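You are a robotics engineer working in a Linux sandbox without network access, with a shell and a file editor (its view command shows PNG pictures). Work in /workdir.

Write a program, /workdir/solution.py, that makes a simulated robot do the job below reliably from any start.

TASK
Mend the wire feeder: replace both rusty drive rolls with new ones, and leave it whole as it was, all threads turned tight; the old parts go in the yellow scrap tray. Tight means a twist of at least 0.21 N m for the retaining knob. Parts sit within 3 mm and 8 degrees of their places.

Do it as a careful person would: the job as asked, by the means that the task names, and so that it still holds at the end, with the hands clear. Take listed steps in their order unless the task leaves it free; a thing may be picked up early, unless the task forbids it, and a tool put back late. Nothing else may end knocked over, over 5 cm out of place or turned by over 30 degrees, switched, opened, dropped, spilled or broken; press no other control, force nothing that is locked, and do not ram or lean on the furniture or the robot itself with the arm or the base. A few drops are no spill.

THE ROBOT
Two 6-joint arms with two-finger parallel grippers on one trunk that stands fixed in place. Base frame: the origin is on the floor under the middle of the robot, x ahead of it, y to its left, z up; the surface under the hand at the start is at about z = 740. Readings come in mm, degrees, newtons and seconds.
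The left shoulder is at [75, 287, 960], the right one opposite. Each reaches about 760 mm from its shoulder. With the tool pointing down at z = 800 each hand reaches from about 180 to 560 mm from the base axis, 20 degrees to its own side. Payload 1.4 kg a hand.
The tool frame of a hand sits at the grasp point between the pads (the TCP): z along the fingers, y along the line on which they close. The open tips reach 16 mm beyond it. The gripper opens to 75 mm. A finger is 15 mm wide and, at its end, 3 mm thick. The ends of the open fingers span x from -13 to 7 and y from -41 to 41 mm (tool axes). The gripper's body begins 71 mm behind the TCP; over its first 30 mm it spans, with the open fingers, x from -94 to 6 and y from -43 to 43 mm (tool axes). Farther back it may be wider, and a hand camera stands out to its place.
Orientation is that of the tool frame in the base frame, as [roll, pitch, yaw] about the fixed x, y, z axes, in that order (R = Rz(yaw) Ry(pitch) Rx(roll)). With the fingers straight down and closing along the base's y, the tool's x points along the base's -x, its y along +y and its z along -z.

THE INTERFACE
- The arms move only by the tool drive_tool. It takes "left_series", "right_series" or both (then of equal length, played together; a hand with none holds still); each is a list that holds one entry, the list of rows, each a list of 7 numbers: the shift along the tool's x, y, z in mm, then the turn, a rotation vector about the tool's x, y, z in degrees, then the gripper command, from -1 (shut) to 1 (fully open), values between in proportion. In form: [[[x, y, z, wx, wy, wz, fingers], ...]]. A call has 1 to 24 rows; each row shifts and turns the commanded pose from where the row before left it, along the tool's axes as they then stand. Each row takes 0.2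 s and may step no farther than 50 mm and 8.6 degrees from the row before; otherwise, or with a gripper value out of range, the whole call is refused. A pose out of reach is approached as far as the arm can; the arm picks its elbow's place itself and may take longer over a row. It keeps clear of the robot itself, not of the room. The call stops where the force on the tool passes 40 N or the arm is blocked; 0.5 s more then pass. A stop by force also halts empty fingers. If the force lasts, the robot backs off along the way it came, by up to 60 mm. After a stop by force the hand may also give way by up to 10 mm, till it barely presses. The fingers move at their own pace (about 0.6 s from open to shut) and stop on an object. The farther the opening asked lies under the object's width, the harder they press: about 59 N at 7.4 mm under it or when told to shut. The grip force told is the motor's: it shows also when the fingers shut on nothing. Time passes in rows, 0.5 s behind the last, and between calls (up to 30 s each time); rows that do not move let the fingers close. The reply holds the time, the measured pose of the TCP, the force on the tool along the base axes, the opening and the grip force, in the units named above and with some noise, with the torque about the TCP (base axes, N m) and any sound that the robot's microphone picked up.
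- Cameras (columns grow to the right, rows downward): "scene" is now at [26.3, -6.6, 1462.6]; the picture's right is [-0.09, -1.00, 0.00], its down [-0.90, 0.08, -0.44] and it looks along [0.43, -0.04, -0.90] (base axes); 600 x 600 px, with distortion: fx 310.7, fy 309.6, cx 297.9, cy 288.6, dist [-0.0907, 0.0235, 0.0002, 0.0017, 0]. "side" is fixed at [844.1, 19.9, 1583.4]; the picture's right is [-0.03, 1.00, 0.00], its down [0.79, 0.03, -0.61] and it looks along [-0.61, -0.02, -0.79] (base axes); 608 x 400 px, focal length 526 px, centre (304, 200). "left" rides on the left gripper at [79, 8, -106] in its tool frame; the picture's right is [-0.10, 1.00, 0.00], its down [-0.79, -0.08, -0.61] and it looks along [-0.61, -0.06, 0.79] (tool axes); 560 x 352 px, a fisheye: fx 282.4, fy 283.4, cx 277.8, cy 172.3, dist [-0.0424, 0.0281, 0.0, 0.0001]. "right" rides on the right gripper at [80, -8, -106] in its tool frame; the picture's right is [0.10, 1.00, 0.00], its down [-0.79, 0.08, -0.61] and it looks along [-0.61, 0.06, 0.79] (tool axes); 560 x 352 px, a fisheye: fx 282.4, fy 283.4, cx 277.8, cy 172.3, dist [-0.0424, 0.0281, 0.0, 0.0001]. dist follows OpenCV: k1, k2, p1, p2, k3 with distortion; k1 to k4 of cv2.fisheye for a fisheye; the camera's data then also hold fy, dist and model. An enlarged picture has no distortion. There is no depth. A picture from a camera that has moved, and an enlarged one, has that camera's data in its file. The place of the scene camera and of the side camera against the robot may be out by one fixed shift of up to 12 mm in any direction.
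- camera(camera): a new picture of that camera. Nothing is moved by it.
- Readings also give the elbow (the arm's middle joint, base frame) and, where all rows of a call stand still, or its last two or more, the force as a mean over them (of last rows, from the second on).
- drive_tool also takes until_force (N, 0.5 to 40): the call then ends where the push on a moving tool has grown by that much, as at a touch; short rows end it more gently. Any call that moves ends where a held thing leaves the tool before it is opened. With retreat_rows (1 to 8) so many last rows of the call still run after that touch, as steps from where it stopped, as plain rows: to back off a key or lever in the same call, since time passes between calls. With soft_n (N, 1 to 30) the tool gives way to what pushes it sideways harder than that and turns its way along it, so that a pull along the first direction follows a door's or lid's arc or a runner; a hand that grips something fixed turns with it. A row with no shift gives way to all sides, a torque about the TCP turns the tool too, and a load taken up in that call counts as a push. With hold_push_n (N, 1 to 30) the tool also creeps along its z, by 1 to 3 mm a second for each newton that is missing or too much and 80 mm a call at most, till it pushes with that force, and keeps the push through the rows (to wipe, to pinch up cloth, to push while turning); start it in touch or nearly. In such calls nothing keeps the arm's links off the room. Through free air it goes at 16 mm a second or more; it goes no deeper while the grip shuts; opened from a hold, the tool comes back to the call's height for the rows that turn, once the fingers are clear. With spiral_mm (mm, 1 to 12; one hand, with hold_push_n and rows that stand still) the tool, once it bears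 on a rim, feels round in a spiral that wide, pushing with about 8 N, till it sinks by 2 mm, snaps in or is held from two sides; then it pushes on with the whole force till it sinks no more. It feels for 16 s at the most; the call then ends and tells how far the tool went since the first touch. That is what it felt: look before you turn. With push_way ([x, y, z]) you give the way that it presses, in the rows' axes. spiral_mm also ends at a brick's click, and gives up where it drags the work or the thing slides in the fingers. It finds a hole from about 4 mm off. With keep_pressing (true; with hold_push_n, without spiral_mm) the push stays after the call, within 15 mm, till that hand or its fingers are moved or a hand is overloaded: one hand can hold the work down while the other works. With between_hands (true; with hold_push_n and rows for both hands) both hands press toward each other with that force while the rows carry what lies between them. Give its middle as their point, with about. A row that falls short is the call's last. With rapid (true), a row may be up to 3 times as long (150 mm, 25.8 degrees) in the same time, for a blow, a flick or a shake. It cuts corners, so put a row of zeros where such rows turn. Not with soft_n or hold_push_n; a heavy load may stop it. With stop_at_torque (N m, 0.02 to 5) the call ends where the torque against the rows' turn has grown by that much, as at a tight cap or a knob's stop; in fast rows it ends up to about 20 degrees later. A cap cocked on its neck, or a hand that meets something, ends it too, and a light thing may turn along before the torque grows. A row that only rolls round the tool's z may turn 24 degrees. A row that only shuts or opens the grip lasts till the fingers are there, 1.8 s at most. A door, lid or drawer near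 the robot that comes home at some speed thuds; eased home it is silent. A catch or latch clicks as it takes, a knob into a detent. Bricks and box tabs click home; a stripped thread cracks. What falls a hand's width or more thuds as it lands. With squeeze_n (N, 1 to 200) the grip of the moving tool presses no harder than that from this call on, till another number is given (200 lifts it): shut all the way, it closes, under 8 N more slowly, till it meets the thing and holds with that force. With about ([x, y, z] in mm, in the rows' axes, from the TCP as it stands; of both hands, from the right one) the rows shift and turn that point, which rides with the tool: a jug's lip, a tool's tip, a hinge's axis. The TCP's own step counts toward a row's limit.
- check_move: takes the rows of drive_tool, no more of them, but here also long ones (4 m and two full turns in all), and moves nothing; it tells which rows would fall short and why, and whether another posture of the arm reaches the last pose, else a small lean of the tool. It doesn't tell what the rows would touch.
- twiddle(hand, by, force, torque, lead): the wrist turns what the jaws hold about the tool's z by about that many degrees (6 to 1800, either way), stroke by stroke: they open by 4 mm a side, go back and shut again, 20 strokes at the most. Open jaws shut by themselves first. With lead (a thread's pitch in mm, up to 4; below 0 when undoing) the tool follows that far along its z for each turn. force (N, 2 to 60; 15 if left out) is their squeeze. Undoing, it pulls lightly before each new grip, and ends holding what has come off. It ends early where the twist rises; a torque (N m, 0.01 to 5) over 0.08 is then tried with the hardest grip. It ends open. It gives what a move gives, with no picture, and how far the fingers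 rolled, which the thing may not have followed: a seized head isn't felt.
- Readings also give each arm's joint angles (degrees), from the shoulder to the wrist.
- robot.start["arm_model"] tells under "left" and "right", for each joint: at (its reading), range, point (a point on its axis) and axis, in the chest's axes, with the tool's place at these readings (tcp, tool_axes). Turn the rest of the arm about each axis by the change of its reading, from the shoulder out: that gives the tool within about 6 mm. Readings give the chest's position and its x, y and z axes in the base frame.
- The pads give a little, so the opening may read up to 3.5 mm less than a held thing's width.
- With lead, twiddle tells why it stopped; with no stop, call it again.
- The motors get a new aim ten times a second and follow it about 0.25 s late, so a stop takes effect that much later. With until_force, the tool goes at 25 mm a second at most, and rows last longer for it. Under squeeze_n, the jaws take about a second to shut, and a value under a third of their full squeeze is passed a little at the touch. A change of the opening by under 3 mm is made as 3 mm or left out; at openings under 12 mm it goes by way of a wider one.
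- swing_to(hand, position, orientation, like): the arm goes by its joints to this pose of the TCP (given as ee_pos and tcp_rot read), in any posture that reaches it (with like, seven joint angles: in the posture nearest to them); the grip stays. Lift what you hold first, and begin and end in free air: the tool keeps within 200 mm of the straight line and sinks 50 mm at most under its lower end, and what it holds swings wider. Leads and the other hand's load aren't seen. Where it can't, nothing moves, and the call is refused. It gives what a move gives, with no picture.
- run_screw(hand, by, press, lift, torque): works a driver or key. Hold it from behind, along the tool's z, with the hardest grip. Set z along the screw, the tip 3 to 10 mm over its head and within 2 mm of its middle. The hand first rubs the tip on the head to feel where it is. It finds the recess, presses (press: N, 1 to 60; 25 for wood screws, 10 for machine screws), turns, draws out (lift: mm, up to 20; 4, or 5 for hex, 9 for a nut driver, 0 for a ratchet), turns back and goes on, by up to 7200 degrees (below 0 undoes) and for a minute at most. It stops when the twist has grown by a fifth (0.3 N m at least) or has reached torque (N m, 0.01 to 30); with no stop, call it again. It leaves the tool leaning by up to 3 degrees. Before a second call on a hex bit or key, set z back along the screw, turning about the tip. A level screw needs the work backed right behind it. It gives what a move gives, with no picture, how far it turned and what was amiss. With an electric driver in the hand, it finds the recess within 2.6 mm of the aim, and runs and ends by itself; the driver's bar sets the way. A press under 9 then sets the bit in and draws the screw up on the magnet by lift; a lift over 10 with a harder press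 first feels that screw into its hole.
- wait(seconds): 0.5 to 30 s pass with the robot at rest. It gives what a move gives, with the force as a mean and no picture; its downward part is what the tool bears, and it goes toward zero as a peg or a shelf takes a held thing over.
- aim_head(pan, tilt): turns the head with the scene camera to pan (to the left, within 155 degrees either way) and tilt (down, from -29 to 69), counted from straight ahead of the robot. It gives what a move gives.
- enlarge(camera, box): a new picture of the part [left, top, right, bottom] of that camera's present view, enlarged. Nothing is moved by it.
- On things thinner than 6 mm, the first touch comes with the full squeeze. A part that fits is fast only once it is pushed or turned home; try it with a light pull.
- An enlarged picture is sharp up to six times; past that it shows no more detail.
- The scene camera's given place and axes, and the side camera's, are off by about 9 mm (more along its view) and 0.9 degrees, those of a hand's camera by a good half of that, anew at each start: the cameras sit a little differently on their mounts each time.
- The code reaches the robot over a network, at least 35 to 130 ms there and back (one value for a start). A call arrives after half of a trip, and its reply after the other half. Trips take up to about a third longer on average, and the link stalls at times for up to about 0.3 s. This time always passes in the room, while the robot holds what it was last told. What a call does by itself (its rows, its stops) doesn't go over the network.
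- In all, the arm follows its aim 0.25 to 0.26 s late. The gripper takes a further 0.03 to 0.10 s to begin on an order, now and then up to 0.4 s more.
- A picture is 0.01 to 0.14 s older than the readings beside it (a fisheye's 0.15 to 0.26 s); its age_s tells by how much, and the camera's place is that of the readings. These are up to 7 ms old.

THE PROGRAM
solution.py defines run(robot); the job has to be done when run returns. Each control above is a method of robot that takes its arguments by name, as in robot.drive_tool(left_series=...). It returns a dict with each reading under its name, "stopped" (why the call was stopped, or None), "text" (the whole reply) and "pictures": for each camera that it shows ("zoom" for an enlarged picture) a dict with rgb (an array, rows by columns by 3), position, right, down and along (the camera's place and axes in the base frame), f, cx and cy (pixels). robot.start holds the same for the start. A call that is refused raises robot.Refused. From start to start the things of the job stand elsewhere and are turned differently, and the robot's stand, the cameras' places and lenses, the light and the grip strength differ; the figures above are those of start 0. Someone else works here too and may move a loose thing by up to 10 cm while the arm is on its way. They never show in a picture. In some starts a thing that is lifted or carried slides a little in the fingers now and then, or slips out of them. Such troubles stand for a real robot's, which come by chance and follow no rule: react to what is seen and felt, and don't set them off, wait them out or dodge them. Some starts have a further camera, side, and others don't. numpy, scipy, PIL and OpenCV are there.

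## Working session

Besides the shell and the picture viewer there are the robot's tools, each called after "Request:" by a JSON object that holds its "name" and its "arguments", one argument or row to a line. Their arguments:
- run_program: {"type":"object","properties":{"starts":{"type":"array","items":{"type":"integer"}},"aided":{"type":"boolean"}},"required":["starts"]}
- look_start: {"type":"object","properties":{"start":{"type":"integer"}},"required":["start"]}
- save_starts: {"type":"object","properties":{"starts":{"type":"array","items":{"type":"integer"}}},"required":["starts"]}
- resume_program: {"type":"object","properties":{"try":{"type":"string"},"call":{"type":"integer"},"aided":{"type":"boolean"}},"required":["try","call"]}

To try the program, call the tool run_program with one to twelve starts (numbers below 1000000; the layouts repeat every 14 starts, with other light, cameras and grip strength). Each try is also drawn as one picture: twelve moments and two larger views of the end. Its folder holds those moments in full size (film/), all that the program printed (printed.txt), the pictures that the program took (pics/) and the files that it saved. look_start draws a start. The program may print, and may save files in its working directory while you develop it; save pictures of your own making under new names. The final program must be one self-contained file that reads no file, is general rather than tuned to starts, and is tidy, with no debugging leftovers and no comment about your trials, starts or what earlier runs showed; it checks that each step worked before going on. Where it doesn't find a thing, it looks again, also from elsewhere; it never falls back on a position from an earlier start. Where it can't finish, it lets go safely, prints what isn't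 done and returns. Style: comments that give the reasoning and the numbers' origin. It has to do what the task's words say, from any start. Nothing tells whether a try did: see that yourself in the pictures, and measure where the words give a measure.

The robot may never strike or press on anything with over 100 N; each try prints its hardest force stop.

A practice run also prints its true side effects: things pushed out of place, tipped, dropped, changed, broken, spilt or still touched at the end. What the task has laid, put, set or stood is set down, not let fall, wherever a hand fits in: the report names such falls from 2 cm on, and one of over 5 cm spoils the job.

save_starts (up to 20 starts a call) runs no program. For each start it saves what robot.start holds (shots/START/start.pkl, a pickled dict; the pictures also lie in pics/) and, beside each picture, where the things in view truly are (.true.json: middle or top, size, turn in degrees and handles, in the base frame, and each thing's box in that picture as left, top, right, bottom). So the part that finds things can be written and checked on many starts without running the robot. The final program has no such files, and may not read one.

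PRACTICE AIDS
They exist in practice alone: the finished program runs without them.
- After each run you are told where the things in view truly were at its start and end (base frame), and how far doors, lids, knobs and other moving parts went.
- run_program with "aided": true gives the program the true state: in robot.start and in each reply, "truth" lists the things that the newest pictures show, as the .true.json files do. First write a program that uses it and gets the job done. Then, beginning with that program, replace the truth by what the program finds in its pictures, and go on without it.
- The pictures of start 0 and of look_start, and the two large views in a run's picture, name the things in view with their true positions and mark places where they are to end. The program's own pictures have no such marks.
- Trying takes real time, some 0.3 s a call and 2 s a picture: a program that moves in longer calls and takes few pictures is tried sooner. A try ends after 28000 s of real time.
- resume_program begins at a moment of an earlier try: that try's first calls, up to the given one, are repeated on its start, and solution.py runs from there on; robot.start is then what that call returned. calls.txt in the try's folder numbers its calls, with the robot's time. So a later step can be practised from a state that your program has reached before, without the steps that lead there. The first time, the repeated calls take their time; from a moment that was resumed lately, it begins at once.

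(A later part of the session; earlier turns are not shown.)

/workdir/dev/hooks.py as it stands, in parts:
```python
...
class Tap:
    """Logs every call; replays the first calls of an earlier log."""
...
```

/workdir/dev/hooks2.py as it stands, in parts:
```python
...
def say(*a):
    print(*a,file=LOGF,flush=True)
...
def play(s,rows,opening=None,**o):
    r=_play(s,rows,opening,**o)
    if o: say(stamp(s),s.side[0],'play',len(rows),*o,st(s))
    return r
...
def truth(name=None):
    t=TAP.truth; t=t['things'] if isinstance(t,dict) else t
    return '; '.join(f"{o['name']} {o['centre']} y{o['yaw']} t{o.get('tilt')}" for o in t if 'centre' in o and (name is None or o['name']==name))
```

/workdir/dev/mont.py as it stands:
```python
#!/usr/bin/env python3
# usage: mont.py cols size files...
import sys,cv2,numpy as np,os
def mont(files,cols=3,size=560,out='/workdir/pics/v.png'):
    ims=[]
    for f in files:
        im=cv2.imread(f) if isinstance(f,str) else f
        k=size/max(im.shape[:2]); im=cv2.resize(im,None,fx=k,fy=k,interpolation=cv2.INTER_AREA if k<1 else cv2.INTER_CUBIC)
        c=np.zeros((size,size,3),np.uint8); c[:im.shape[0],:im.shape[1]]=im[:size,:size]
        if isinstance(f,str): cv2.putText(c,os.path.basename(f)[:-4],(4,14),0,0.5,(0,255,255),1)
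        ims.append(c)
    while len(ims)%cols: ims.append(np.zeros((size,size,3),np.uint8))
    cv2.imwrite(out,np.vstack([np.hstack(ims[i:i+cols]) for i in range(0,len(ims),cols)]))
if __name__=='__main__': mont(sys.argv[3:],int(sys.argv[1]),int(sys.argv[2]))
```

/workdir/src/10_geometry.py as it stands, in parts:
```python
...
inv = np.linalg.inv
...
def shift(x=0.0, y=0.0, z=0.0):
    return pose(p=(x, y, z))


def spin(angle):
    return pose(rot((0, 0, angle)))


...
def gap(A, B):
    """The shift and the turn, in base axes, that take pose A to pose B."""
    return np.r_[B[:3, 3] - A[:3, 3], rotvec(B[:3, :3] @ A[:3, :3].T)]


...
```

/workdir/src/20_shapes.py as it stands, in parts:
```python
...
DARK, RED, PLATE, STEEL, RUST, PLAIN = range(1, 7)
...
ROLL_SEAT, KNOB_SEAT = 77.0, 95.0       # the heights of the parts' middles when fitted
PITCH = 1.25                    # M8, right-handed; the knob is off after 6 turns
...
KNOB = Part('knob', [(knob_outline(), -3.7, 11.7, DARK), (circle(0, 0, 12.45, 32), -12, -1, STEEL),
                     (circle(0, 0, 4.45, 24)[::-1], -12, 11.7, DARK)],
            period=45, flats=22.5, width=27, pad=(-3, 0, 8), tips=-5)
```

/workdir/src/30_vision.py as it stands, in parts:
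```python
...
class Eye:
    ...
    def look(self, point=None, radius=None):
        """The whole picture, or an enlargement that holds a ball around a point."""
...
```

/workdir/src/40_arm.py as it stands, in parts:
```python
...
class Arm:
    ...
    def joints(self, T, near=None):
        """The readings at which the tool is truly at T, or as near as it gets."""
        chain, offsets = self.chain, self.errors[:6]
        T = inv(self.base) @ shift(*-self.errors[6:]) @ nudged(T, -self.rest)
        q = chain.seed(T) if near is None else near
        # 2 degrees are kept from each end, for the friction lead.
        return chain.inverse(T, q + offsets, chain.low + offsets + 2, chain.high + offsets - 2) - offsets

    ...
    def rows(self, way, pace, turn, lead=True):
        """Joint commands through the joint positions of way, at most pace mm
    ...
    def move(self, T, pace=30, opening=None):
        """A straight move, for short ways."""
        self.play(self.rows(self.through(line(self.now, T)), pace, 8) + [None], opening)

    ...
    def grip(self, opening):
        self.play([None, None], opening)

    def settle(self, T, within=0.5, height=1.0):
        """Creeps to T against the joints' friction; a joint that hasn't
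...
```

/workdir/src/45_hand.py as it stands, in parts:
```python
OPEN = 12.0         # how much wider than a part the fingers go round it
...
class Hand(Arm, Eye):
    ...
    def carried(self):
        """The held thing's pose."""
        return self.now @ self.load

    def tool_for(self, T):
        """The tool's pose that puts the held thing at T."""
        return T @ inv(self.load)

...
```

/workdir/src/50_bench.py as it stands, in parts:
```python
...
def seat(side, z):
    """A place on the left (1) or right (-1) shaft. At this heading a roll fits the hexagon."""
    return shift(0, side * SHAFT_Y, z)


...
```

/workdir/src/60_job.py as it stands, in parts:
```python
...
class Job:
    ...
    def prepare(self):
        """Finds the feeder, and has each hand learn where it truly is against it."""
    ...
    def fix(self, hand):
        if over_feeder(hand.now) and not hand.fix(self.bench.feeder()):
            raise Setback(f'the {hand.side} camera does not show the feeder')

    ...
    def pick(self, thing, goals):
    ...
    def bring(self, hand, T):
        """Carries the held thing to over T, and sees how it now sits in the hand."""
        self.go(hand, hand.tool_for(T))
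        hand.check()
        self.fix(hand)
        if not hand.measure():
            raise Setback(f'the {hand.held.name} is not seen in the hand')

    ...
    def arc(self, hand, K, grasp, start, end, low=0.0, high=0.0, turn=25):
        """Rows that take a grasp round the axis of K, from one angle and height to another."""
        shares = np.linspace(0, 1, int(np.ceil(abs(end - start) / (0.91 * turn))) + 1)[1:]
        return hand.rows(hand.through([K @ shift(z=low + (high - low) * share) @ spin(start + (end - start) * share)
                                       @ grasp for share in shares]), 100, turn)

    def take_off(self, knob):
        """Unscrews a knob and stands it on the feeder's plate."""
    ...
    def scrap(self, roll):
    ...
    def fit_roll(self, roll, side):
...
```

```bash
cd /workdir; cat src/50_bench.py src/60_job.py
```

```text
# ---------------------------------------------------------------- what stands where

def seat(side, z):
    """A place on the left (1) or right (-1) shaft. At this heading a roll fits the hexagon."""
    return shift(0, side * SHAFT_Y, z)


def shaft_at(T):
    """The shaft that a pose is on, or 0."""
    return int(np.sign(T[1, 3])) if norm([T[0, 3], abs(T[1, 3]) - SHAFT_Y]) < 8 else 0


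def over_feeder(T):
    return -61 < T[0, 3] < 102 and abs(T[1, 3]) < 122


class Thing:
    """A knob (DARK), a rusty roll (RUST) or a new one (STEEL)."""

    def __init__(self, skin, T):
        self.skin, self.pose = skin, T
        self.part = KNOB if skin == DARK else ROLL
        self.name = {DARK: 'knob', RUST: 'rusty roll', STEEL: 'new roll'}[skin]

    def prism(self):
        x, y, z = self.pose[:3, 3]
        if self.skin == RUST:
            return circle(x, y, 19.9), z - 5.5, z + 5.5, RUST
        return circle(x, y, self.part.radius + 0.5, 16), z - self.part.half, z + self.part.half + 1, PLAIN


class Bench:
    """What is known of the table: the feeder's frame, the parts, the tray and the leaflet."""

    def __init__(self, robot):
        self.robot, self.head = robot, Eye(robot, 'scene')
        self.base = self.tray = None
        self.wall = np.zeros((len(XS), len(YS)), bool)
        self.things = [Thing(skin, seat(side, z)) for side in (1, -1)
                       for skin, z in ((RUST, ROLL_SEAT), (DARK, KNOB_SEAT))]

    def feeder(self):
        return Fixture(feeder_prisms() + [thing.prism() for thing in self.things if over_feeder(thing.pose)], 2.5)

    def find_feeder(self):
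        """Finds the feeder by its red rim, then by its edges, and so the places of the
        scene camera and the robot in its frame."""
        frame = shift(-400, 0, -TABLE_Z)    # centres the map on the arms' range
        for pan, tilt in ((0, 62), (0, 50), (25, 58), (-25, 58)):
            self.robot.aim_head(pan=pan, tilt=tilt)
            picture = self.robot.camera(camera='scene')['pictures']['scene']
            self.head.place = frame @ camera_pose(picture)
            top = Map(View(picture, self.head.place), 52)
            for rim in top.spots(top.red, (163, 244), (-9, 0), (-35, -22), 0.3)[:3]:
                # The rim looks the same turned round; its middle is 20.5 mm behind the shafts.
                guesses = [rim @ spin(way + turn) @ shift(-20.5, 0, -52) for way in (0, 180) for turn in (-3, 0, 3)]
                T, share = search(self.head.look(rim[:3, 3], 165), self.feeder(), guesses,
                                  lattice(steps(18, 3), steps(18, 3), steps(30, 15)), 3, (20, 20, 20, .7, .7, 5))
                if share > 0.6:
                    self.head.place = inv(T) @ self.head.place
                    self.base = inv(shift(*T[:2, 3]) @ spin(heading(T))) @ frame
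                    return
        raise Setback('the feeder is not to be seen')

    def find_tray(self, view):
        top = Map(view, TRAY_RIM / 2)
        found = top.spots(top.yellow, TRAY_SIZE, (-25, 0), (10, 22), 0.45)
        return shift(z=-TRAY_RIM / 2) @ found[0] if found else None

    def find_wall(self, view):
        """All that is big and not in front of the shafts, but for the feeder, counts as the leaflet."""
        top = Map(view, 0)
        rest = top.odd & ~top.covered(feeder_prisms(), 8) & (XS[:, None] > 0)
        return cv2.morphologyEx(rest.astype(np.uint8), cv2.MORPH_OPEN, disc(32)) > 0

    def find_parts(self, eye, view):
        """The parts on the table and in the tray: round spots of their colours that
        prove to have their shape when enlarged."""
        top, found = Map(view, 10), []
        taken = top.bulk | top.covered(feeder_prisms(), 0) | (XS[:, None] < -200) | (abs(YS) > 600)
        for skin, mask, radius in ((RUST, top.brown, 20), (DARK, top.dark, 15), (STEEL, top.odd & ~top.brown, 20)):
            for T in top.spots(mask, radius, (-9, -2), (7, 13), 0.4):
                if not taken[tuple(cells(T[:3, 3]))] and all(norm(gap(T, t.pose)[:2]) > 20 for t in found):
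                    thing = Thing(skin, None)
                    z = (TRAY_FLOOR if self.in_tray(T) else 0) + thing.part.half
                    T = eye.find(thing.part, shift(*T[:2, 3], z), 12)
                    if T is not None:
                        thing.pose = shift(*T[:2, 3], z) @ spin(heading(T))
                        found.append(thing)
        return found

    def survey(self):
        """Takes stock with the scene camera, while the arms are out of its way."""
        view = self.head.look()
        self.tray, self.wall = self.find_tray(view), self.find_wall(view)
        self.things = [thing for thing in self.things if over_feeder(thing.pose)] + self.find_parts(self.head, view)

    def in_tray(self, T):
        return self.tray is not None and (abs((inv(self.tray) @ T)[:2, 3]) < np.array(TRAY_SIZE) / 2 - 10).all()

    def obstacles(self, but, margin):
        prisms = feeder_prisms() + [thing.prism() for thing in self.things if thing is not but]
        # The robot's own platform, as measured in the side camera's pictures.
        prisms.append((apply(self.base, raised(rect(-200, 152, -410, 410), 0))[:, :2], 0, 920 - TABLE_Z, PLAIN))
        if self.tray is not None:
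            a, b = np.array(TRAY_SIZE) / 2
            for wall in (rect(-a, a, b - 4, b), rect(-a, a, -b, 4 - b), rect(a - 4, a, -b, b), rect(-a, 4 - a, -b, b)):
                prisms.append((apply(self.tray, raised(wall, 0))[:, :2], 0, TRAY_RIM, PLAIN))
        return Obstacles(prisms, self.wall, margin)

    def vacant(self, places, thing):
        """Those places where the thing would touch no other."""
        return [T for T in places if all(
            other is thing or norm(gap(T, other.pose)[:2]) > thing.part.radius + other.part.radius + 4
            for other in self.things)]


# ---------------------------------------------------------------- choosing a grasp

class Plan:
    """A hand and a grasp that take a thing from where it is to one of some goals.

    Tilt 10 comes first: there the last joint stands upright, and turns the tool by
    itself. More tilt reaches further; less keeps the camera off the robot's platform.
    A knob on its stud also needs room to be turned by sweep either way.
    """

    TILTS = (10, 15, 5, 20, 0, 25, 30, -10, -20)

    def __init__(self, bench, hands, thing, goals):
        self.thing, part = thing, thing.part
        turns = np.arange(0, part.period, 15) if part.flats is None else [part.flats]
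        hands = sorted(hands, key=lambda hand: sum(
            norm(T[:2, 3] - apply(hand.base, hand.chain.points[0])[:2]) for T in (thing.pose, *goals[:1])))
        self.fingers = finger_points(part.width + OPEN)
        for margin, self.sweep in ((4, 90), (4, 45), (2, 90), (2, 45)):
            self.room = bench.obstacles(thing, margin)
            for tilt in self.TILTS:
                for self.hand in hands:
                    options = []
                    for turn in turns:
                        self.grasp = part.grasp(turn, tilt)
                        start, strain = self.stance([upright(thing.pose)])
                        if start is not None:
                            goal, more = self.stance(goals)
                            if goal is not None:
                                options.append((strain + more, start, goal, self.grasp))
                    if options:
                        _, self.start, self.goal, self.grasp = min(options, key=lambda option: option[0])
                        return
        raise Setback(f'no hand can bring the {thing.name} to its place')

    def stance(self, places):
        """The first place at which the grasp is free and in reach, turned in the
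        part's symmetry so as to twist the wrist least; and that twist."""
        hand, part = self.hand, self.thing.part
        for T in places:
            sweep = steps(self.sweep, 15) if part is KNOB and shaft_at(T) else [0]
            twists = wrap(np.arange(0, 360, part.period) + heading(T @ self.grasp @ spin(90)) - 90 - hand.bearing(T))
            for k in np.argsort(abs(twists)):
                P = T @ spin(k * part.period)
                tools = [P @ spin(angle) @ self.grasp for angle in sweep]
                if (abs(twists[k]) + sweep[-1] < 115 and all(self.room.free(tool, self.fingers) for tool in tools)
                        and all(hand.reaches(tool) and hand.reaches(shift(z=22) @ tool, 2.5) for tool in tools[::3])):
                    return P, abs(twists[k])
        return None, None
# ---------------------------------------------------------------- the job

class Job:

    def __init__(self, robot):
        self.hands = [Hand(robot, side) for side in ('left', 'right')]
        self.bench = Bench(robot)
        self.tight = set()

    def prepare(self):
        """Finds the feeder, and has each hand learn where it truly is against it."""
        self.withdraw(*self.hands)
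        self.bench.find_feeder()
        self.bench.survey()
        for hand in self.hands:
            hand.base = self.bench.base
        for hand in self.hands[::-1]:
            for station in ((300, 330, 880, 20), (250, 450, 880, 40), (300, 250, 900, -20)):
                self.go(hand, hand.station(*station))
                if hand.calibrate():
                    break
            else:
                raise Setback(f'the {hand.side} camera does not show its fingers')
            for turn, back in ((0, 60), (-30, 90), (30, 40)):
                self.go(hand, spin(hand.bearing(np.eye(4)) + turn) @ shift(-back, 0, 200) @ aim(0, 15), 60)
                if hand.fix(self.bench.feeder(), 45):
                    break
            else:
                raise Setback(f'the {hand.side} camera does not show the feeder')
        # The hands tell better than the scene camera where the robot's platform is.
        self.bench.base = shift(*np.mean([hand.errors[6:] for hand in self.hands], axis=0)) @ self.bench.base

    def travel(self, hand, T, opening=None):
        known = self.bench.base is not None
        hand.travel(T, opening, [self.bench.obstacles(None, margin) for margin in (20, 8, 0) if known])

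    def withdraw(self, *hands):
        """Sends hands out to their own sides, clear of each other and of the scene camera's view."""
        for hand in hands:
            T = hand.station(200, 540, 960, 50)
            if norm(gap(hand.now, T)[:3]) > 60:
                self.travel(hand, T)

    def go(self, hand, T, opening=None):
        """Only one hand at a time is over the table."""
        self.withdraw(*(other for other in self.hands if other is not hand))
        self.travel(hand, T, opening)

    def fix(self, hand):
        if over_feeder(hand.now) and not hand.fix(self.bench.feeder()):
            raise Setback(f'the {hand.side} camera does not show the feeder')

    def approach(self, thing, goals):
        """Hovers over a thing till it is seen where the plan has it."""
        for _ in range(4):
            plan = Plan(self.bench, self.hands, thing, goals)
            hand = plan.hand
            self.go(hand, shift(z=HOVER) @ plan.start @ plan.grasp, thing.part.width + OPEN)
            self.fix(hand)
            seen = hand.find(thing.part, plan.start, 6 if over_feeder(plan.start) else 20)
            if seen is None:
                raise Setback(f'the {thing.name} is not where it was')
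            step = gap(plan.start, seen)
            thing.pose = shift(*seen[:2, 3], thing.pose[2, 3]) @ spin(heading(seen))
            if norm(step[:2]) < 8 and abs(step[5]) < 8:
                plan.start = seen
                return plan
        raise Setback(f'the {thing.name} is seen in a new place each time')

    def reach_round(self, hand, T):
        hand.move(shift(z=20) @ T)
        hand.settle(shift(z=20) @ T, 1.5, 3)
        hand.move(T, 10)
        hand.settle(T, 1)

    def pick(self, thing, goals):
        plan = self.approach(thing, goals)
        hand, tool = plan.hand, plan.start @ plan.grasp
        self.reach_round(hand, tool)
        self.bench.things.remove(thing)
        hand.clasp(thing, plan.start)
        hand.move(shift(z=HOVER) @ tool, 6)
        hand.check()
        return plan

    def bring(self, hand, T):
        """Carries the held thing to over T, and sees how it now sits in the hand."""
        self.go(hand, hand.tool_for(T))
        hand.check()
        self.fix(hand)
        if not hand.measure():
            raise Setback(f'the {hand.held.name} is not seen in the hand')

    def set_down(self, hand, T):
        thing = hand.held
        self.bring(hand, shift(z=HOVER) @ T)
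        hand.move(hand.tool_for(shift(z=8) @ T), 15)
        for depth in (7, 14, 21):
            hand.move(hand.tool_for(shift(z=-depth) @ T), 4)
            hand.check()
            if hand.carried[2, 3] > T[2, 3] - depth + 4:
                break
        thing.pose = shift(*hand.carried[:2, 3], T[2, 3]) @ spin(heading(hand.carried))
        hand.release()
        self.bench.things.append(thing)

    def arc(self, hand, K, grasp, start, end, low=0.0, high=0.0, turn=25):
        """Rows that take a grasp round the axis of K, from one angle and height to another."""
        shares = np.linspace(0, 1, int(np.ceil(abs(end - start) / (0.91 * turn))) + 1)[1:]
        return hand.rows(hand.through([K @ shift(z=low + (high - low) * share) @ spin(start + (end - start) * share)
                                       @ grasp for share in shares]), 100, turn)

    def take_off(self, knob):
        """Unscrews a knob and stands it on the feeder's plate."""
        side = shaft_at(knob.pose)
        plan = self.approach(knob, self.bench.vacant([shift(-33, s * 72, PLATE_TOP + KNOB.half)
                                                      for s in (side, -side)], knob))
        hand, grasp, sweep = plan.hand, plan.grasp, plan.sweep
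        K = seat(side, plan.start[2, 3]) @ spin(heading(plan.start))
        hand.play(self.arc(hand, shift(z=HOVER) @ K, grasp, 0, -sweep), rapid=True)
        self.reach_round(hand, K @ spin(-sweep) @ grasp)
        hand.held, hand.load, lead = knob, inv(grasp), np.zeros(3)
        for _ in range(int(9 * 180 / sweep)):
            before = hand.carried[2, 3]
            lead += 0.6 * gap(hand.carried, K)[:3]
            hand.play([None] + self.arc(hand, K, grasp, -sweep, sweep, 2, 12), KNOB.width - 8, rapid=True)
            hand.check()
            if hand.carried[2, 3] > before + 3:
                hand.move(shift(z=16) @ hand.now, 8)
                if hand.carried[2, 3] > before + 10:
                    break
            K = shift(z=PITCH * sweep / 180) @ K
            hand.play([None] + self.arc(hand, shift(*lead) @ K, grasp, sweep, -sweep, 2, 0),
                      KNOB.width + OPEN, rapid=True)
        else:
            raise Setback('the knob does not come off')
        self.bench.things.remove(knob)
        self.set_down(hand, plan.goal)

    def tray_places(self, roll):
        if self.bench.tray is None:
            raise Setback('the tray is not to be seen')
        return self.bench.vacant([self.bench.tray @ shift(x, y, TRAY_FLOOR + ROLL.half)
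                                  for y in (0, 18, -18) for x in (30, -30, 0)], roll)

    def scrap(self, roll):
        plan = self.pick(roll, self.tray_places(roll))
        hand = plan.hand
        tool = hand.tool_for(plan.goal)
        self.go(hand, shift(*tool[:2, 3], 160) @ spin(heading(tool @ spin(90)) - 90) @ shift(-60) @ aim(0, 5))
        hand.check()
        self.bench.find_tray(hand.look())
        self.set_down(hand, plan.goal)

    def fit_roll(self, roll, side):
        plan = self.pick(roll, [seat(side, ROLL_SEAT)])
        hand, T = plan.hand, plan.goal
        self.bring(hand, shift(z=HOVER) @ T)
        above = hand.tool_for(shift(z=HEX_TOP + ROLL.half + 3 - ROLL_SEAT) @ T)
        hand.move(above, 10)
        self.fix(hand)
        hand.settle(above, 0.4)
        hand.move(hand.tool_for(shift(z=-6) @ T), 4)
        hand.check()
        if hand.carried[2, 3] > ROLL_SEAT + 2:
            raise Setback('the roll does not go on')
        roll.pose = T
        hand.release()
        self.bench.things.append(roll)
```

```bash
cd /workdir; cat dev/mk.sh dev/hooks.py dev/hooks2.py dev/e6.py dev/lib2.py
```

```text
#!/bin/bash
# usage: mk.sh [dev runner]; without an argument builds the final file
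cd /workdir
python3 - "$@" <<'PY'
import glob,sys
s='\n\n\n'.join(open(f).read().strip('\n') for f in sorted(glob.glob('src/*.py')))+'\n'
if sys.argv[1:]: s+=open('dev/hooks.py').read()+''.join(open(f).read() for f in sys.argv[1:])
compile(s,'solution.py','exec'); open('solution.py','w').write(s); print(len(s.splitlines()),'lines')
PY


# ======================= development only =======================
import pickle, os, time
np.set_printoptions(precision=2, suppress=True, linewidth=220)
class Tap:
    """Logs every call; replays the first calls of an earlier log."""
    def __init__(s, robot, replay=None, upto=0):
        s.robot = robot; s.Refused = getattr(robot, 'Refused', RuntimeError); s.old = []; s.n = 0
        s.f = open('calls.pkl', 'wb') if robot is not None else None
        if replay:
            s.old = load_calls(replay); s.start = s.old[0][2]; s.old = s.old[1:upto + 1]
        else: s.start = robot.start
        s.keep('start', {}, s.start); s.last = s.start
    def keep(s, name, kw, r):
        if s.f is None: return
        r = dict(r); r['pictures'] = {k: dict(p, rgb=cv2.imencode('.png', np.asarray(p['rgb']))[1].tobytes()) for k, p in r.get('pictures', {}).items()}
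        pickle.dump((name, kw, r), s.f); s.f.flush()
    def __getattr__(s, name):
        def call(**kw):
            if s.n < len(s.old):
                n0, kw0, r = s.old[s.n]
                if n0 != name: raise RuntimeError(f'replay: call {s.n + 1} was {n0}, now {name}')
                if name == 'drive_tool':
                    for side, arm in ARMS.items():
                        k = side + '_series'
                        if k in kw:
                            for row in kw[k][0][::-1]: arm.command = arm.command @ inv(pose(rot(row[3:6]), row[:3]))
                            for row in kw0[k][0]: arm.command = arm.command @ pose(rot(row[3:6]), row[:3])
                kw = kw0
            elif s.robot is None: raise EOFError
            else: r = getattr(s.robot, name)(**kw)
            s.n += 1; s.keep(name, kw, r); s.last = r
            if r.get('truth'): s.truth = r['truth']
            if 'time' in r: s.t = r['time']
            if r.get('stopped'): print(f'   [{s.n}] STOP', r['stopped'])
            for k in r:
                if 'sound' in k or 'heard' in k: print(f'   [{s.n}] SOUND', r[k])
            return r
        return call
def load_calls(path):
    out = []
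    with open(path if path.endswith('.pkl') else f'/workdir/runs/{path}/calls.pkl', 'rb') as f:
        while True:
            try: n, kw, r = pickle.load(f)
            except (EOFError, pickle.UnpicklingError): break
            for p in r['pictures'].values(): p['rgb'] = cv2.imdecode(np.frombuffer(p['rgb'], np.uint8), 1)
            out.append((n, kw, r))
    return out
ARMS = {}
_init = Arm.__init__
def _arm_init(s, robot, side): _init(s, robot, side); ARMS[side] = s
Arm.__init__ = _arm_init
def show(a, tag=''):
    print(f'[{a.robot.n}] {tag:8s} t={a.robot.__dict__.get("t",0):.1f} now', a.now[:3, 3], 'lag', gap(a.reading, a.command), 'F', a.force, 'T', a.torque, 'w', a.width)
def things(t, name):
    t = t['truth'] if 'truth' in t else t; t = t['things'] if isinstance(t, dict) else t
    return [o for o in t if o['name'] == name]
def tr(t, name): return [(o['centre'], o['yaw'], o['tilt']) for o in things(t, name)]

# ---- tracing
LOGF=open('log.txt','w') if not globals().get('OFFLINE') else None
def say(*a):
    print(*a,file=LOGF,flush=True)
def ps(T): return None if T is None else f'{T[:3,3].round(1)} h{heading(T):.1f} l{lean(T):.1f}'
def ts(T): return f'{T[:3,3].round(1)} yaw{wrap(heading(T@spin(90))-90):.0f} t{180-lean(T):.0f}'
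SH=[]
def _wrapf(name):
    f=globals()[name]
    def g(*a,**k):
        r=f(*a,**k); SH.append((name[0],round(r[1],2))); return r
    return g
_fit0=fit; _search0=search
def search(*a,**k):
    n=len(SH); r=_search0(*a,**k); del SH[n:]; SH.append(('s',round(r[1],2))); return r
def fit(*a,**k):
    r=_fit0(*a,**k); SH.append(('f',round(r[1],2))); return r
def stamp(o):
    r=getattr(o,'robot',None) or TAP; return f'[{r.n} {r.__dict__.get("t",0):.0f}s]'
def trace(cls,name,fmt):
    f=getattr(cls,name)
    def g(s,*a,**k):
        SH.clear(); pre=s.now if isinstance(s,Arm) else None; n0=TAP.n
        r=f(s,*a,**k); say(stamp(s),getattr(s,'side',getattr(s,'name',''))[:1],name,fmt(s,r,pre,*a),*( [str(SH)] if SH else []),*([f'({TAP.n-n0} calls)'] if TAP.n-n0>1 else [])); SH.clear(); return r
    setattr(cls,name,g)
def st(s): return f'{ts(s.now)} lag{gap(s.reading,s.command).round(1)} F{s.force} Tz{s.torque[2]} w{s.width}'+(f' held {ps(s.carried)}' if s.held else '')
trace(Hand,'calibrate',lambda s,r,p:r)
trace(Hand,'fix',lambda s,r,p,*a:f'{r} {gap(p,s.now).round(1)}')
trace(Eye,'find',lambda s,r,p,part,near,span:f'{part.name} near {near[:3,3].round()} -> {ps(r)}')
trace(Hand,'measure',lambda s,r,p:f'{r} load {s.load[:3,3].round(1)} carried {ps(s.carried)}')
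trace(Arm,'settle',lambda s,r,p,T,*a:f'{r} {gap(s.now,T).round(1)}')
trace(Arm,'move',lambda s,r,p,T,*a:f'miss{gap(s.now,T)[:3].round(1)} {st(s)}')
trace(Arm,'travel',lambda s,r,p,T,*a:f'{ts(s.now)} miss{gap(s.now,T).round()} w{s.width}')
trace(Arm,'grip',lambda s,r,p,*a:st(s))
trace(Bench,'survey',lambda s,r,p:f'tray {ps(s.tray)} '+'; '.join(f'{t.name} {ps(t.pose)}' for t in s.things))
trace(Bench,'find_feeder',lambda s,r,p:f'feeder at {ps(inv(s.base))}')
trace(Bench,'find_tray',lambda s,r,p,v:ps(r))
trace(Plan,'__init__',lambda s,r,p,*a:f'{s.thing.name} {s.hand.side} m{s.room.margin} sweep{s.sweep} from {ts(s.start@s.grasp)} to {ts(s.goal@s.grasp)}')
_play=Arm.play
def play(s,rows,opening=None,**o):
    r=_play(s,rows,opening,**o)
    if o: say(stamp(s),s.side[0],'play',len(rows),*o,st(s))
    return r
Arm.play=play
def truth(name=None):
    t=TAP.truth; t=t['things'] if isinstance(t,dict) else t
    return '; '.join(f"{o['name']} {o['centre']} y{o['yaw']} t{o.get('tilt')}" for o in t if 'centre' in o and (name is None or o['name']==name))
def run(robot):
    global TAP
    TAP=robot=Tap(robot)
    J=Job(robot); J.prepare(); B=J.bench
    of=lambda skin:[t for t in B.things if t.skin==skin]
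    for k in of(DARK): J.take_off(k); say('TRUTH',truth())
    for r in of(RUST): J.scrap(r); say('TRUTH',truth())
    for r,side in zip(of(STEEL),(1,-1)): J.fit_roll(r,side); say('TRUTH',truth())
import sys,os,glob,pickle,time; sys.path.insert(0,'/workdir/dev')
from mont import mont
for f in sorted(glob.glob('/workdir/src/*.py')): exec(compile(open(f).read(),f,'exec'))
exec(compile(open('/workdir/dev/hooks.py').read(),'/workdir/dev/hooks.py','exec'))
def drawm(view,T,shape,R=2,gamma=.7):
    im=(255*(view.rgb[...,::-1]/255.)**gamma).astype(np.uint8).copy()
    P,tg,n,found=shape.match(view,T,R); u=view.pixels(apply(T,P)); e=((tg-u)*n).sum(1)
    for p,x,s in zip(u,e,found): cv2.circle(im,tuple((p*8).round().astype(int)),8,(0,255,0) if abs(x)<1 and s else (255,0,255),-1,cv2.LINE_AA,3)
    return im
def traced(tap):
    g=globals(); g['OFFLINE']=True; g['TAP']=tap; exec(compile(open('/workdir/dev/hooks2.py').read(),'/workdir/dev/hooks2.py','exec'),g)
```

```bash
cd /workdir; ls runs/014_start9 | head -20; tail -45 runs/014_start9/log.txt | cut -c1-260; cat runs/014_start9/printed.txt | tail -20
```

```text
calls.pkl
calls.txt
film
film.png
log.txt
pics
printed.txt
solution.py
[140 260s] r measure True load [-1.5  0.1 19.9] carried [-101.7 -229.6   35.8] h36.6 l1.1 [('s', 0.83)]
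[141 261s] r move miss[2.6 0.9 2.2] [-103.7 -235.2   35.2] yaw66 t9 lag[-0.5 -1.5 -1.4 -0.6 -0.2 -0.2] F[-0.6 -0.2 -1. ] Tz0.02 w38.6 held [-101.9 -231.1   15.8] h36.2 l0.6
[142 263s] r move miss[ 1.8  1.2 -4.7] [-102.9 -235.5   27.1] yaw66 t9 lag[-0.8 -2.2 -8.1 -0.5 -0.2 -0.2] F[-2.  -0.3  8.6] Tz-0.03 w38.6 held [-101.1 -231.4    7.7] h36.1 l0.6
[144 265s] r grip [-103.  -235.2   27.4] yaw66 t9 lag[ 0.1 -0.3 -0.3 -0.1  0.   0. ] F[ 0.   0.5 -0.7] Tz0.01 w51.7 held [-101.2 -231.     8. ] h36.1 l0.6
[145 267s] r move miss[ 0.   0.6 -0.1] [-102.9 -236.1   62.1] yaw66 t9 lag[ 2.7  2.7  3.7  0.4 -0.7 -0. ] F[ 0.1  0.2 -1.2] Tz0.05 w51.7
TRUTH drive roll [387.0, 270.0, 746.0] y171.0 t0; drive roll [251.0, 384.0, 746.0] y38.0 t0; retaining knob [311.0, 172.0, 810.0] y-180.0 t0; retaining knob [309.0, 30.0, 810.0] y90.0 t0; rusty drive roll [255.0, -190.0, 750.0] y-115.0 t0; rusty drive roll [24
[145 267s]  __init__ new roll left m4 sweep90 from [-96.  280.8  17.8] yaw67 t10 to [-1.7 36.9 88.8] yaw-60 t10
[147 273s] r travel [-143.2 -634.5  218.2] yaw-50 t0 miss[ 1. -1.  2. -0. -0. -0.] w51.7 (2 calls)
[148 277s] l travel [-97.7 278.8  52.1] yaw67 t10 miss[ 2.  2.  1.  0. -0.  0.] w51.5
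[149 277s] l find roll near [-95. 284.   6.] -> [-95.7 286.9   3.4] h68.7 l1.2 [('s', 0.88)]
[150 278s] l move miss[2.6 1.5 1.2] [-99.4 282.   34. ] yaw69 t10 lag[-1.4  1.2 -1.9  0.3  0.3  0.3] F[-0.1 -0.3  0.5] Tz0.01 w51.5
[151 279s] l settle True [ 0.2  0.7 -0.1  0.1 -0.1  0.1]
[152 280s] l move miss[1.8 1.  1.2] [-98.5 282.6  13.9] yaw69 t10 lag[-2.3 -0.4 -1.7 -0.2  0.3  0.1] F[-0.9  0.   4.8] Tz0.01 w51.3
[154 282s] l settle True [-0.   0.2  0.2 -0.  -0.   0.1] (2 calls)
[155 283s] l grip [-96.5 284.2  14.7] yaw69 t10 lag[ 3.   1.8  1.2  0.1 -0.5  0.2] F[ 0.  -0.3 -0.4] Tz0.0 w39.0 held [-95.5 287.7   3.2] h68.7 l1.2
[156 286s] l move miss[ 0.1  0.7 -0. ] [-96.9 282.8  50.2] yaw69 t10 lag[ 3.6  2.   3.2  0.3 -0.9  0.2] F[-0.6 -1.2 -1.5] Tz-0.02 w39.0 held [-95.9 286.3  38.6] h68.6 l1.2
[158 292s] l travel [ -3.8  38.  122.7] yaw-60 t10 miss[ 2. -1.  1. -0. -0.  0.] w39.0 (2 calls)
[159 292s] l fix True [-0.8 -0.6  1.5 -0.1 -0.4 -0.1] [('f', 0.96)]
[160 292s] l measure True load [-1.8 -0.  11.9] carried [ -2.7  34.1 112.8] h-60.1 l0.1 [('s', 0.84)]
[161 294s] l move miss[ 2.2 -1.4  2.2] [ -4.   38.7 100.5] yaw-60 t9 lag[ 0.3  0.7 -2.6  0.2  0.   0.1] F[-0.8 -0.6  0.5] Tz0.02 w39.0 held [-2.3 35.5 89. ] h-60.0 l0.7
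[162 294s] l fix True [-0.6 -0.9 -0.1 -0.1  0.2 -0.2] [('f', 0.94)]
[170 300s] l settle False [ 0.5  0.6  0.6 -0.1 -0.   0. ] (8 calls)
[171 302s] l move miss[ 0.5  0.2 -6.7] [-2.3 37.1 89.1] yaw-60 t10 lag[ -2.    2.2 -11.4   0.3   0.6  -0.1] F[-1.4 -0.5  9.5] Tz0.0 w39.0 held [-0.5 33.8 77.7] h-59.9 l0.1
[173 304s] l grip [-2.4 36.9 89.5] yaw-60 t10 lag[ 0.1  0.2 -0.4  0.   0.   0.1] F[ 0.6 -0.9 -0.4] Tz0.05 w50.9 held [-0.6 33.6 78.1] h-60.0 l0.1
[174 306s] l move miss[-0.2 -0.3 -0. ] [ -2.1  37.4 124.1] yaw-60 t10 lag[ 1.9 -1.4  4.8 -0.4 -0.8  0.1] F[1.  0.2 0.4] Tz-0.01 w50.9
TRUTH drive roll [387.0, 270.0, 746.0] y171.0 t0; drive roll [345.0, 134.0, 817.0] y-90.0 t0; retaining knob [311.0, 172.0, 810.0] y-180.0 t0; retaining knob [309.0, 30.0, 810.0] y90.0 t0; rusty drive roll [255.0, -190.0, 750.0] y-115.0 t0; rusty drive roll [2
[174 306s]  __init__ new roll left m4 sweep90 from [ 37.3 166.4  17.8] yaw51 t10 to [  0.  -30.6  88.8] yaw-90 t10
[175 311s] l travel [ 36.3 168.   51.7] yaw52 t10 miss[ 1. -2.  1. -0.  0. -0.] w50.9
[176 311s] l find roll near [ 39. 169.   6.] -> [ 40.8 172.2   5.6] h20.9 l0.4 [('s', 0.87)]
[177 313s] l move miss[ 1.3 -1.9  1.8] [ 37.5 171.4  35.6] yaw51 t10 lag[ 0.9 -0.7 -1.4  0.1 -0.1  0. ] F[-1.3 -0.2  0. ] Tz-0.02 w50.9
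[178 313s] l settle True [ 0.9 -0.8  1.  -0.  -0.1 -0. ]
[179 315s] l move miss[ 2.9 -0.2  1.2] [ 35.8 169.7  16.1] yaw51 t10 lag[-1.2 -0.5 -3.3 -0.1  0.5  0.1] F[0.6 0.2 2.6] Tz-0.02 w50.9
[181 316s] l settle True [-0.4 -0.5 -0.1 -0.   0.1  0.1] (2 calls)
[182 317s] l grip [ 38.9 170.1  17.5] yaw51 t10 lag[ 1.9 -0.6  0.8  0.  -0.2 -0.1] F[-0.7  0.1  0.8] Tz0.0 w38.8 held [ 40.6 172.3   5.6] h20.9 l0.4
[183 320s] l move miss[1.6 0.2 2. ] [ 37.1 169.3  50.4] yaw51 t10 lag[ 5.3 -0.4  6.6  0.1 -1.1  0.3] F[ 0.2  1.1 -1.5] Tz-0.02 w38.8 held [ 38.8 171.5  38.5] h20.9 l0.7
[185 326s] l travel [ -1.5 -30.3 121.1] yaw-90 t10 miss[ 2. -1.  3. -0. -1. -0.] w38.8 (2 calls)
[186 326s] l fix True [ 1.7  1.5 -0.9 -0.1  0.4  0.3] [('f', 0.94)]
[187 326s] l measure True load [ 0.3  0.  11.8] carried [ -0.  -30.5 108.5] h-120.0 l0.9 [('s', 0.85)]
[188 328s] l move miss[ 1.2 -1.2  2.3] [ -1.1 -31.1 100.7] yaw-90 t10 lag[-1.4  0.1 -3.1  0.3 -0.2  0. ] F[ 0.5 -0.7  0. ] Tz0.01 w38.8 held [ -1.3 -32.7  89. ] h-120.0 l0.8
[189 328s] l fix True [-0.5  0.  -0.3  0.3 -0.2 -0.1] [('f', 0.91)]
[197 334s] l settle False [-0.1 -0.7  1.  -0.1 -0.1 -0.2] (8 calls)
[198 337s] l move miss[ 0.1 -0.1 -6. ] [ -0.1 -32.1  88.7] yaw-90 t10 lag[ -2.4   1.5 -11.2   0.3   0.6   0. ] F[ 0.2 -0.8  6.2] Tz0.0 w38.8 held [ -0.1 -33.8  77. ] h-120.1 l0.2
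[200 339s] l grip [  0.2 -31.7  89.2] yaw-90 t10 lag[-0.3 -0.4 -0.5 -0.  -0.   0. ] F[ 0.3 -0.7 -0.1] Tz-0.04 w50.7 held [  0.2 -33.4  77.5] h-120.1 l0.2
[201 340s] l move miss[-0.3 -0.2  0.8] [  0.2 -31.9 122.9] yaw-90 t10 lag[ 1.2 -1.9  6.1 -0.8 -0.9  0.1] F[0.3 1.  0.4] Tz0.01 w50.7
TRUTH drive roll [345.0, 66.0, 817.0] y30.0 t0; drive roll [345.0, 134.0, 817.0] y-90.0 t0; retaining knob [311.0, 172.0, 810.0] y-180.0 t0; retaining knob [309.0, 30.0, 810.0] y90.0 t0; rusty drive roll [255.0, -190.0, 750.0] y-115.0 t0; rusty drive roll [246
```

View /workdir/start0/pics/000_side.png

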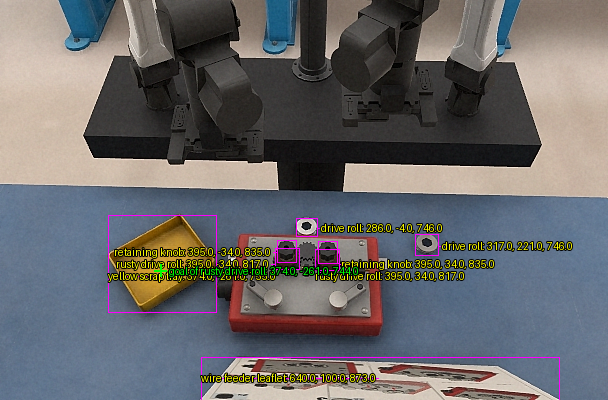

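```bash
cd /workdir; cat > dev/e7.py <<'EOF'
def run(robot):
    global TAP
    TAP=robot=Tap(robot,'014_start9',201)
    J=Job(robot); J.prepare(); B=J.bench
    of=lambda skin:[t for t in B.things if t.skin==skin]
    for k in of(DARK): J.take_off(k)
    for r in of(RUST): J.scrap(r)
    for r,side in zip(of(STEEL),(1,-1)): J.fit_roll(r,side)
    say('=========== LIVE', robot.n)
    knob=of(DARK)[0]; side=1
    plan=J.pick(knob,[seat(side,KNOB_SEAT)])
    hand,sweep=plan.hand,plan.sweep
    K=shift(z=7.5)@plan.goal
    J.bring(hand,shift(z=25)@K@spin(sweep))
    above=hand.tool_for(shift(z=5)@K@spin(sweep))
    hand.move(above,10); J.fix(hand); hand.settle(above,0.5)
    say('TRUTH',truth('retaining knob'))
    hand.move(hand.tool_for(shift(z=-6)@K@spin(sweep)),4)
    hand.look(hand.carried[:3,3],40); say('TRUTH',truth('retaining knob'))
    g=inv(hand.load)
    hand.play(J.arc(hand,K,g,sweep,-sweep,-6,-7,turn=12),rapid=True)
    hand.look(hand.carried[:3,3],40); say('TRUTH',truth('retaining knob'))
    before=hand.carried[2,3]
    hand.move(shift(z=7)@hand.now,4)
    hand.look(hand.carried[:3,3],40); say('TRUTH',truth('retaining knob'))
    if hand.carried[2,3]>before+3:
        say('NOT ENGAGED'); return
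    hand.play(hand.rows([hand.q],30,8,lead=False)+[None])
    g=plan.grasp; lead=np.zeros(3)
    for i in range(10):
        K=shift(z=-PITCH*sweep/180)@K
        hand.play([None]+J.arc(hand,shift(*lead)@K,g,-sweep,sweep,0,0),KNOB.width+OPEN,rapid=True)
        hand.load=inv(g)
        lead+=0.6*gap(hand.carried,K)[:3]
        if i==9: break
        hand.play([None]+J.arc(hand,K,g,sweep,-sweep,-1,-2),KNOB.width-8,rapid=True)
    hand.look(hand.carried[:3,3],40); say('TRUTH',truth('retaining knob'))
    say('END',robot.n)
EOF
dev/mk.sh dev/hooks2.py dev/e7.py
```

```text
1422 lines
```

Request:
{"name": "resume_program", "arguments": {
  "try": "014_start9",
  "call": 201,
  "aided": true
}}

```text
start 9: the program ran to its end; ended at 439 s after 53 calls; force stops 0; side effects: none; picture: runs/015_start9/film.png
truly, at the start (base frame, mm): drive roll middle [387.0, 270.0, 746.0], turned 171.0 degrees; drive roll middle [251.0, 384.0, 746.0], turned 38.0 degrees; retaining knob middle [345.0, 134.0, 835.0], turned -90.0 degrees; retaining knob middle [345.0, 66.0, 835.0], turned -90.0 degrees; rusty drive roll middle [345.0, 134.0, 817.0], turned -90.0 degrees; rusty drive roll middle [345.0, 66.0, 817.0], turned -90.0 degrees; feeder scrap top [246.0, -158.0, 744.0], turned -83.0 degrees; yellow scrap tray middle [246.0, -158.0, 755.0], turned -83.0 degrees; wire feeder leaflet middle [582.0, 7.0, 873.0], turned -105.0 degrees
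truly, at the end (base frame, mm): drive roll middle [345.0, 66.0, 817.0], turned 30.0 degrees; drive roll middle [345.0, 134.0, 817.0], turned -90.0 degrees; retaining knob middle [345.0, 134.0, 836.0], turned -87.0 degrees; retaining knob middle [309.0, 30.0, 810.0], turned 90.0 degrees; rusty drive roll middle [255.0, -190.0, 750.0], turned -115.0 degrees; rusty drive roll middle [246.0, -132.0, 750.0], turned -54.0 degrees; feeder scrap top [246.0, -158.0, 744.0], turned -83.0 degrees; wire feeder leaflet middle [582.0, 7.0, 873.0], turned -105.0 degrees; yellow scrap tray middle [246.0, -158.0, 755.0], turned -83.0 degrees
```

```bash
cd /workdir; sed -n '/LIVE/,$p' runs/015_start9/log.txt | cut -c1-250; tail -3 runs/015_start9/calls.txt | cut -c1-200
```

```text
=========== LIVE 201
[201 340s]  __init__ knob left m4 sweep90 from [-38.   74.2  81.5] yaw-23 t10 to [ -4.   35.7 106.8] yaw-22 t10
[202 357s] l travel [-38.2  76.2 114.5] yaw-22 t10 miss[ 0. -2.  2. -0. -0. -0.] w38.8
[203 357s] l fix True [-1.5 -2.5  1.2 -0.2 -1.1 -0.3] [('f', 0.97)]
[204 357s] l find knob near [-34.  73.  70.] -> [-34.7  71.6  69.7] h-44.7 l0.4 [('s', 0.69)]
[205 359s] l move miss[ 1.2 -0.3  2.3] [-39.9  73.5  99.2] yaw-22 t10 lag[-1.3  1.  -1.9  0.2  0.6  0.4] F[ 0.  -0.4  0.3] Tz-0.01 w38.8
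[205 359s] l settle True [ 1.2 -0.3  2.3 -0.1 -0.1  0. ]
[206 360s] l move miss[ 2.1 -0.9  1.9] [-40.9  74.1  79.5] yaw-22 t10 lag[-0.7  0.6 -2.2  0.3  0.4  0.1] F[-0.3 -0.4  0.4] Tz0.01 w38.8
[212 365s] l settle True [-0.2  0.8 -0.4 -0.  -0.   0. ] (6 calls)
[213 366s] l grip [-38.8  73.   82. ] yaw-22 t10 lag[ 2.4 -1.   0.8 -0.1 -0.5 -0. ] F[-0.5  0.9  0.8] Tz-0.03 w26.4 held [-34.9  72.2  69.8] h-44.6 l0.2
[214 368s] l move miss[ 0.2 -0.4  0.2] [-39.   73.6 116.2] yaw-22 t10 lag[ 2.6 -1.3  4.5 -0.2 -0.8 -0. ] F[-0.3 -1.3 -1.6] Tz0.01 w26.4 held [-35.1  72.8 104.1] h-44.6 l0.4
[215 373s] l travel [ -1.1  30.5 139.2] yaw67 t10 miss[ 0. -0.  0. -0.  0. -0.] w26.4
[216 373s] l fix True [1.5 1.  0.3 0.  0.8 0.4] [('f', 0.94)]
[217 373s] l measure True load [-1.3  0.1 12. ] carried [  1.5  34.8 127.8] h44.3 l0.8 [('s', 0.53)]
[218 374s] l move miss[ 1.2 -0.6  1.3] [ -2.3  31.3 117.8] yaw68 t10 lag[-1.   0.1 -3.6  0.4  0.1  0.2] F[-0.1  1.4  0.9] Tz-0.05 w26.4 held [ -1.3  34.6 106.2] h44.8 l0.6
[219 374s] l fix True [ 0.3  0.3 -0.1 -0.1  0.3 -0. ] [('f', 0.86)]
[227 381s] l settle False [ 0.2 -0.5  0.4 -0.1  0.  -0.2] (8 calls)
TRUTH retaining knob [345.0, 134.0, 847.0] y-89.0 t1; retaining knob [309.0, 30.0, 810.0] y90.0 t0
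[228 382s] l move miss[ 0.1 -0.  -7.5] [ -1.2  30.7 115.6] yaw69 t10 lag[ -2.5   1.  -12.4   0.3   0.9  -0.1] F[0.2 0.5 6.6] Tz-0.05 w26.2 held [ -0.  34. 104.] h44.9 l0.2
TRUTH retaining knob [345.0, 134.0, 842.0] y-89.0 t0; retaining knob [309.0, 30.0, 810.0] y90.0 t0
[230 386s] l play 17 rapid [  1.2  36.4 115. ] yaw-111 t11 lag[ 0.2 -1.5 -6.8  0.6 -0.2 -1.4] F[1.5 0.7 4.2] Tz0.04 w26.2 held [  0.2  32.9 103.5] h-134.1 l1.0
TRUTH retaining knob [345.0, 134.0, 842.0] y92.0 t0; retaining knob [309.0, 30.0, 810.0] y90.0 t0
[232 388s] l move miss[ 0.1 -1.   6.2] [  1.2  37.4 115.8] yaw-110 t11 lag[ 2.2 -2.2 11.1 -0.3 -0.8 -0.1] F[ 1.3 -0.3 -6.5] Tz0.02 w26.2 held [  0.   33.9 104.3] h-134.1 l1.1
TRUTH retaining knob [345.0, 134.0, 842.0] y92.0 t0; retaining knob [309.0, 30.0, 810.0] y90.0 t0
[235 392s] l play 9 rapid [ -2.2  31.  111.9] yaw68 t10 lag[ 1.8  0.7 -0.5  0.2 -0.1  0.2] F[0.  0.2 0.2] Tz-0.01 w39.3 held [ -1.1  34.3 100.3] h44.2 l0.4
[236 394s] l play 9 rapid [  1.9  37.7 111.5] yaw-112 t10 lag[-0.1 -2.1  0.8  0.  -0.1 -0.9] F[-0.3  1.3  0.5] Tz0.03 w26.4 held [ 0.2 33.6 99.7] h-134.6 l0.4
[237 397s] l play 9 rapid [ -0.9  28.7 115. ] yaw68 t10 lag[ 1.5  2.1 -1.6  0.5  0.3  0.5] F[ 0.7 -0.1 -0.2] Tz-0.01 w39.3 held [  0.8  32.7 103.3] h45.1 l0.3
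[238 400s] l play 9 rapid [  2.2  39.2 114.1] yaw-112 t10 lag[-1.  -3.3 -4.5 -0.   0.3 -1. ] F[-0.5 -0.4  3.1] Tz0.06 w26.4 held [  0.6  35.2 102.4] h-134.5 l0.1
[239 402s] l play 9 rapid [ -2.2  30.3 111.1] yaw68 t10 lag[ 1.7  1.5 -1.   0.1  0.2  0.2] F[-0.6  0.4  0.2] Tz0.02 w39.5 held [-0.5 34.4 99.4] h45.2 l0.4
[240 405s] l play 9 rapid [  1.6  38.  110.8] yaw-112 t10 lag[ 0.2 -2.5  0.1  0.1 -0.1 -1. ] F[ 0.3  2.7 -0.2] Tz0.02 w26.6 held [-0.1 33.9 99.1] h-134.5 l0.4
[241 407s] l play 9 rapid [ -0.1  29.6 113.3] yaw67 t10 lag[ 0.5  1.8 -1.4  0.5  0.3  0.5] F[-0.1 -0.1 -0.1] Tz-0.06 w38.6 held [  1.6  33.5 101.5] h44.9 l0.4
[242 410s] l play 9 rapid [  2.   38.1 112.4] yaw-112 t10 lag[-0.8 -2.2 -3.9 -0.   0.4 -1.2] F[0.8 1.7 0.9] Tz0.06 w26.6 held [  0.4  34.1 100.6] h-134.3 l0.1
[243 413s] l play 9 rapid [ -2.4  30.3 111.6] yaw67 t10 lag[ 1.8  1.3 -1.2  0.2 -0.1  0.6] F[-0.4  0.3 -0.3] Tz-0.03 w38.6 held [-0.7 34.3 99.9] h44.9 l0.2
[244 415s] l play 9 rapid [  2.   38.3 111.3] yaw-112 t10 lag[-0.5 -2.6 -2.3  0.2  0.3 -0.8] F[-1.1  1.3  1.3] Tz0.01 w26.8 held [ 0.3 34.2 99.5] h-134.7 l0.3
[245 418s] l play 9 rapid [ -2.   30.3 109.2] yaw68 t10 lag[ 1.3  1.4 -1.5  0.2  0.1  0.4] F[-1.2  0.3 -0.3] Tz-0.01 w38.8 held [-0.3 34.4 97.5] h45.0 l0.3
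[246 420s] l play 9 rapid [  1.8  38.3 109. ] yaw-112 t10 lag[ 0.  -2.8  0.1  0.1 -0.1 -0.9] F[ 1.  -0.6  0.7] Tz0.05 w26.8 held [ 0.1 34.2 97.2] h-134.7 l0.4
[247 423s] l play 9 rapid [ -1.5  30.7 110.6] yaw68 t10 lag[ 1.6  0.5 -1.   0.3 -0.1  0.5] F[-1.9  0.6  0.1] Tz0.02 w38.8 held [ 0.1 34.7 98.9] h45.0 l0.0
[248 426s] l play 9 rapid [  1.6  37.5 110.4] yaw-112 t11 lag[-0.1 -1.7 -3.1  0.4  0.2 -1.2] F[ 2.  -0.2  1.1] Tz0.05 w26.6 held [-0.  33.4 98.7] h-134.3 l0.6
[249 429s] l play 9 rapid [ -2.2  30.2 107. ] yaw67 t10 lag[ 1.6  0.9 -0.3  0.2 -0.   0.7] F[-1.4  0.4 -0.2] Tz0.01 w38.6 held [-0.5 34.2 95.3] h44.9 l0.4
[250 431s] l play 9 rapid [  1.9  37.9 106.7] yaw-112 t11 lag[-0.1 -2.3  1.2  0.2 -0.1 -0.8] F[-1.3  0.3 -0.6] Tz0.05 w26.8 held [ 0.2 33.8 95. ] h-134.7 l0.6
[251 434s] l play 9 rapid [ -0.8  29.8 110.4] yaw68 t10 lag[ 1.1  0.7 -1.1  0.2  0.1  0.2] F[-1.2  0.4 -0.5] Tz-0.04 w38.8 held [ 0.9 33.9 98.6] h45.3 l0.2
[252 436s] l play 9 rapid [  2.   38.1 109.8] yaw-112 t10 lag[-0.3 -2.5 -3.  -0.  -0.  -0.9] F[-0.8  1.6  0.9] Tz0.07 w26.6 held [ 0.3 34.1 98. ] h-134.6 l0.3
[253 439s] l play 9 rapid [ -2.4  29.7 108.9] yaw68 t10 lag[ 1.9  1.  -1.9  0.1  0.1  0.4] F[-1.4 -0.3  0.3] Tz-0.02 w38.6 held [-0.7 33.8 97.2] h45.1 l0.2
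TRUTH retaining knob [345.0, 134.0, 836.0] y-87.0 t0; retaining knob [309.0, 30.0, 810.0] y90.0 t0
END 254
252 436.3 s drive_tool
253 438.9 s drive_tool
254 438.9 s enlarge
```

```bash
cd /workdir; python3 - <<'EOF'
s=open('dev/e7.py').read().replace("'014_start9',201","'015_start9',254")
s+='''
    say('=========== LIVE2', robot.n)
    done=False
    for stroke in range(4):
        hand.grip(KNOB.width-8)
        a=sweep
        while a>-sweep:
            d=15 if stroke==0 else 6
            lag=gap(hand.reading,hand.command)[5]
            if lag<-2.5: d=2
            q=hand.joints(K@spin(a-d)@g,hand.q); a-=d
            hand.play(hand.rows([q],100,24,lead=False)+[None,None],rapid=True)
            say('   a',a,'J6',hand.q[5].round(2),'T',hand.torque, robot.last['text'][-200:] if 'crack' in robot.last['text'] or 'heard' in robot.last['text'] else '')
            if lag<-25: done=True; break
        hand.look(hand.carried[:3,3],40); say('TRUTH',truth('retaining knob'))
        if done or lag<-5: break
        K=shift(z=-PITCH*sweep/180)@K
        hand.play([None]+J.arc(hand,shift(*lead)@K,g,-sweep,sweep,0,0),KNOB.width+OPEN,rapid=True)
    say(robot.last['text'])
'''
open('dev/e8.py','w').write(s)
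EOF
dev/mk.sh dev/hooks2.py dev/e8.py
```

```text
1441 lines
```

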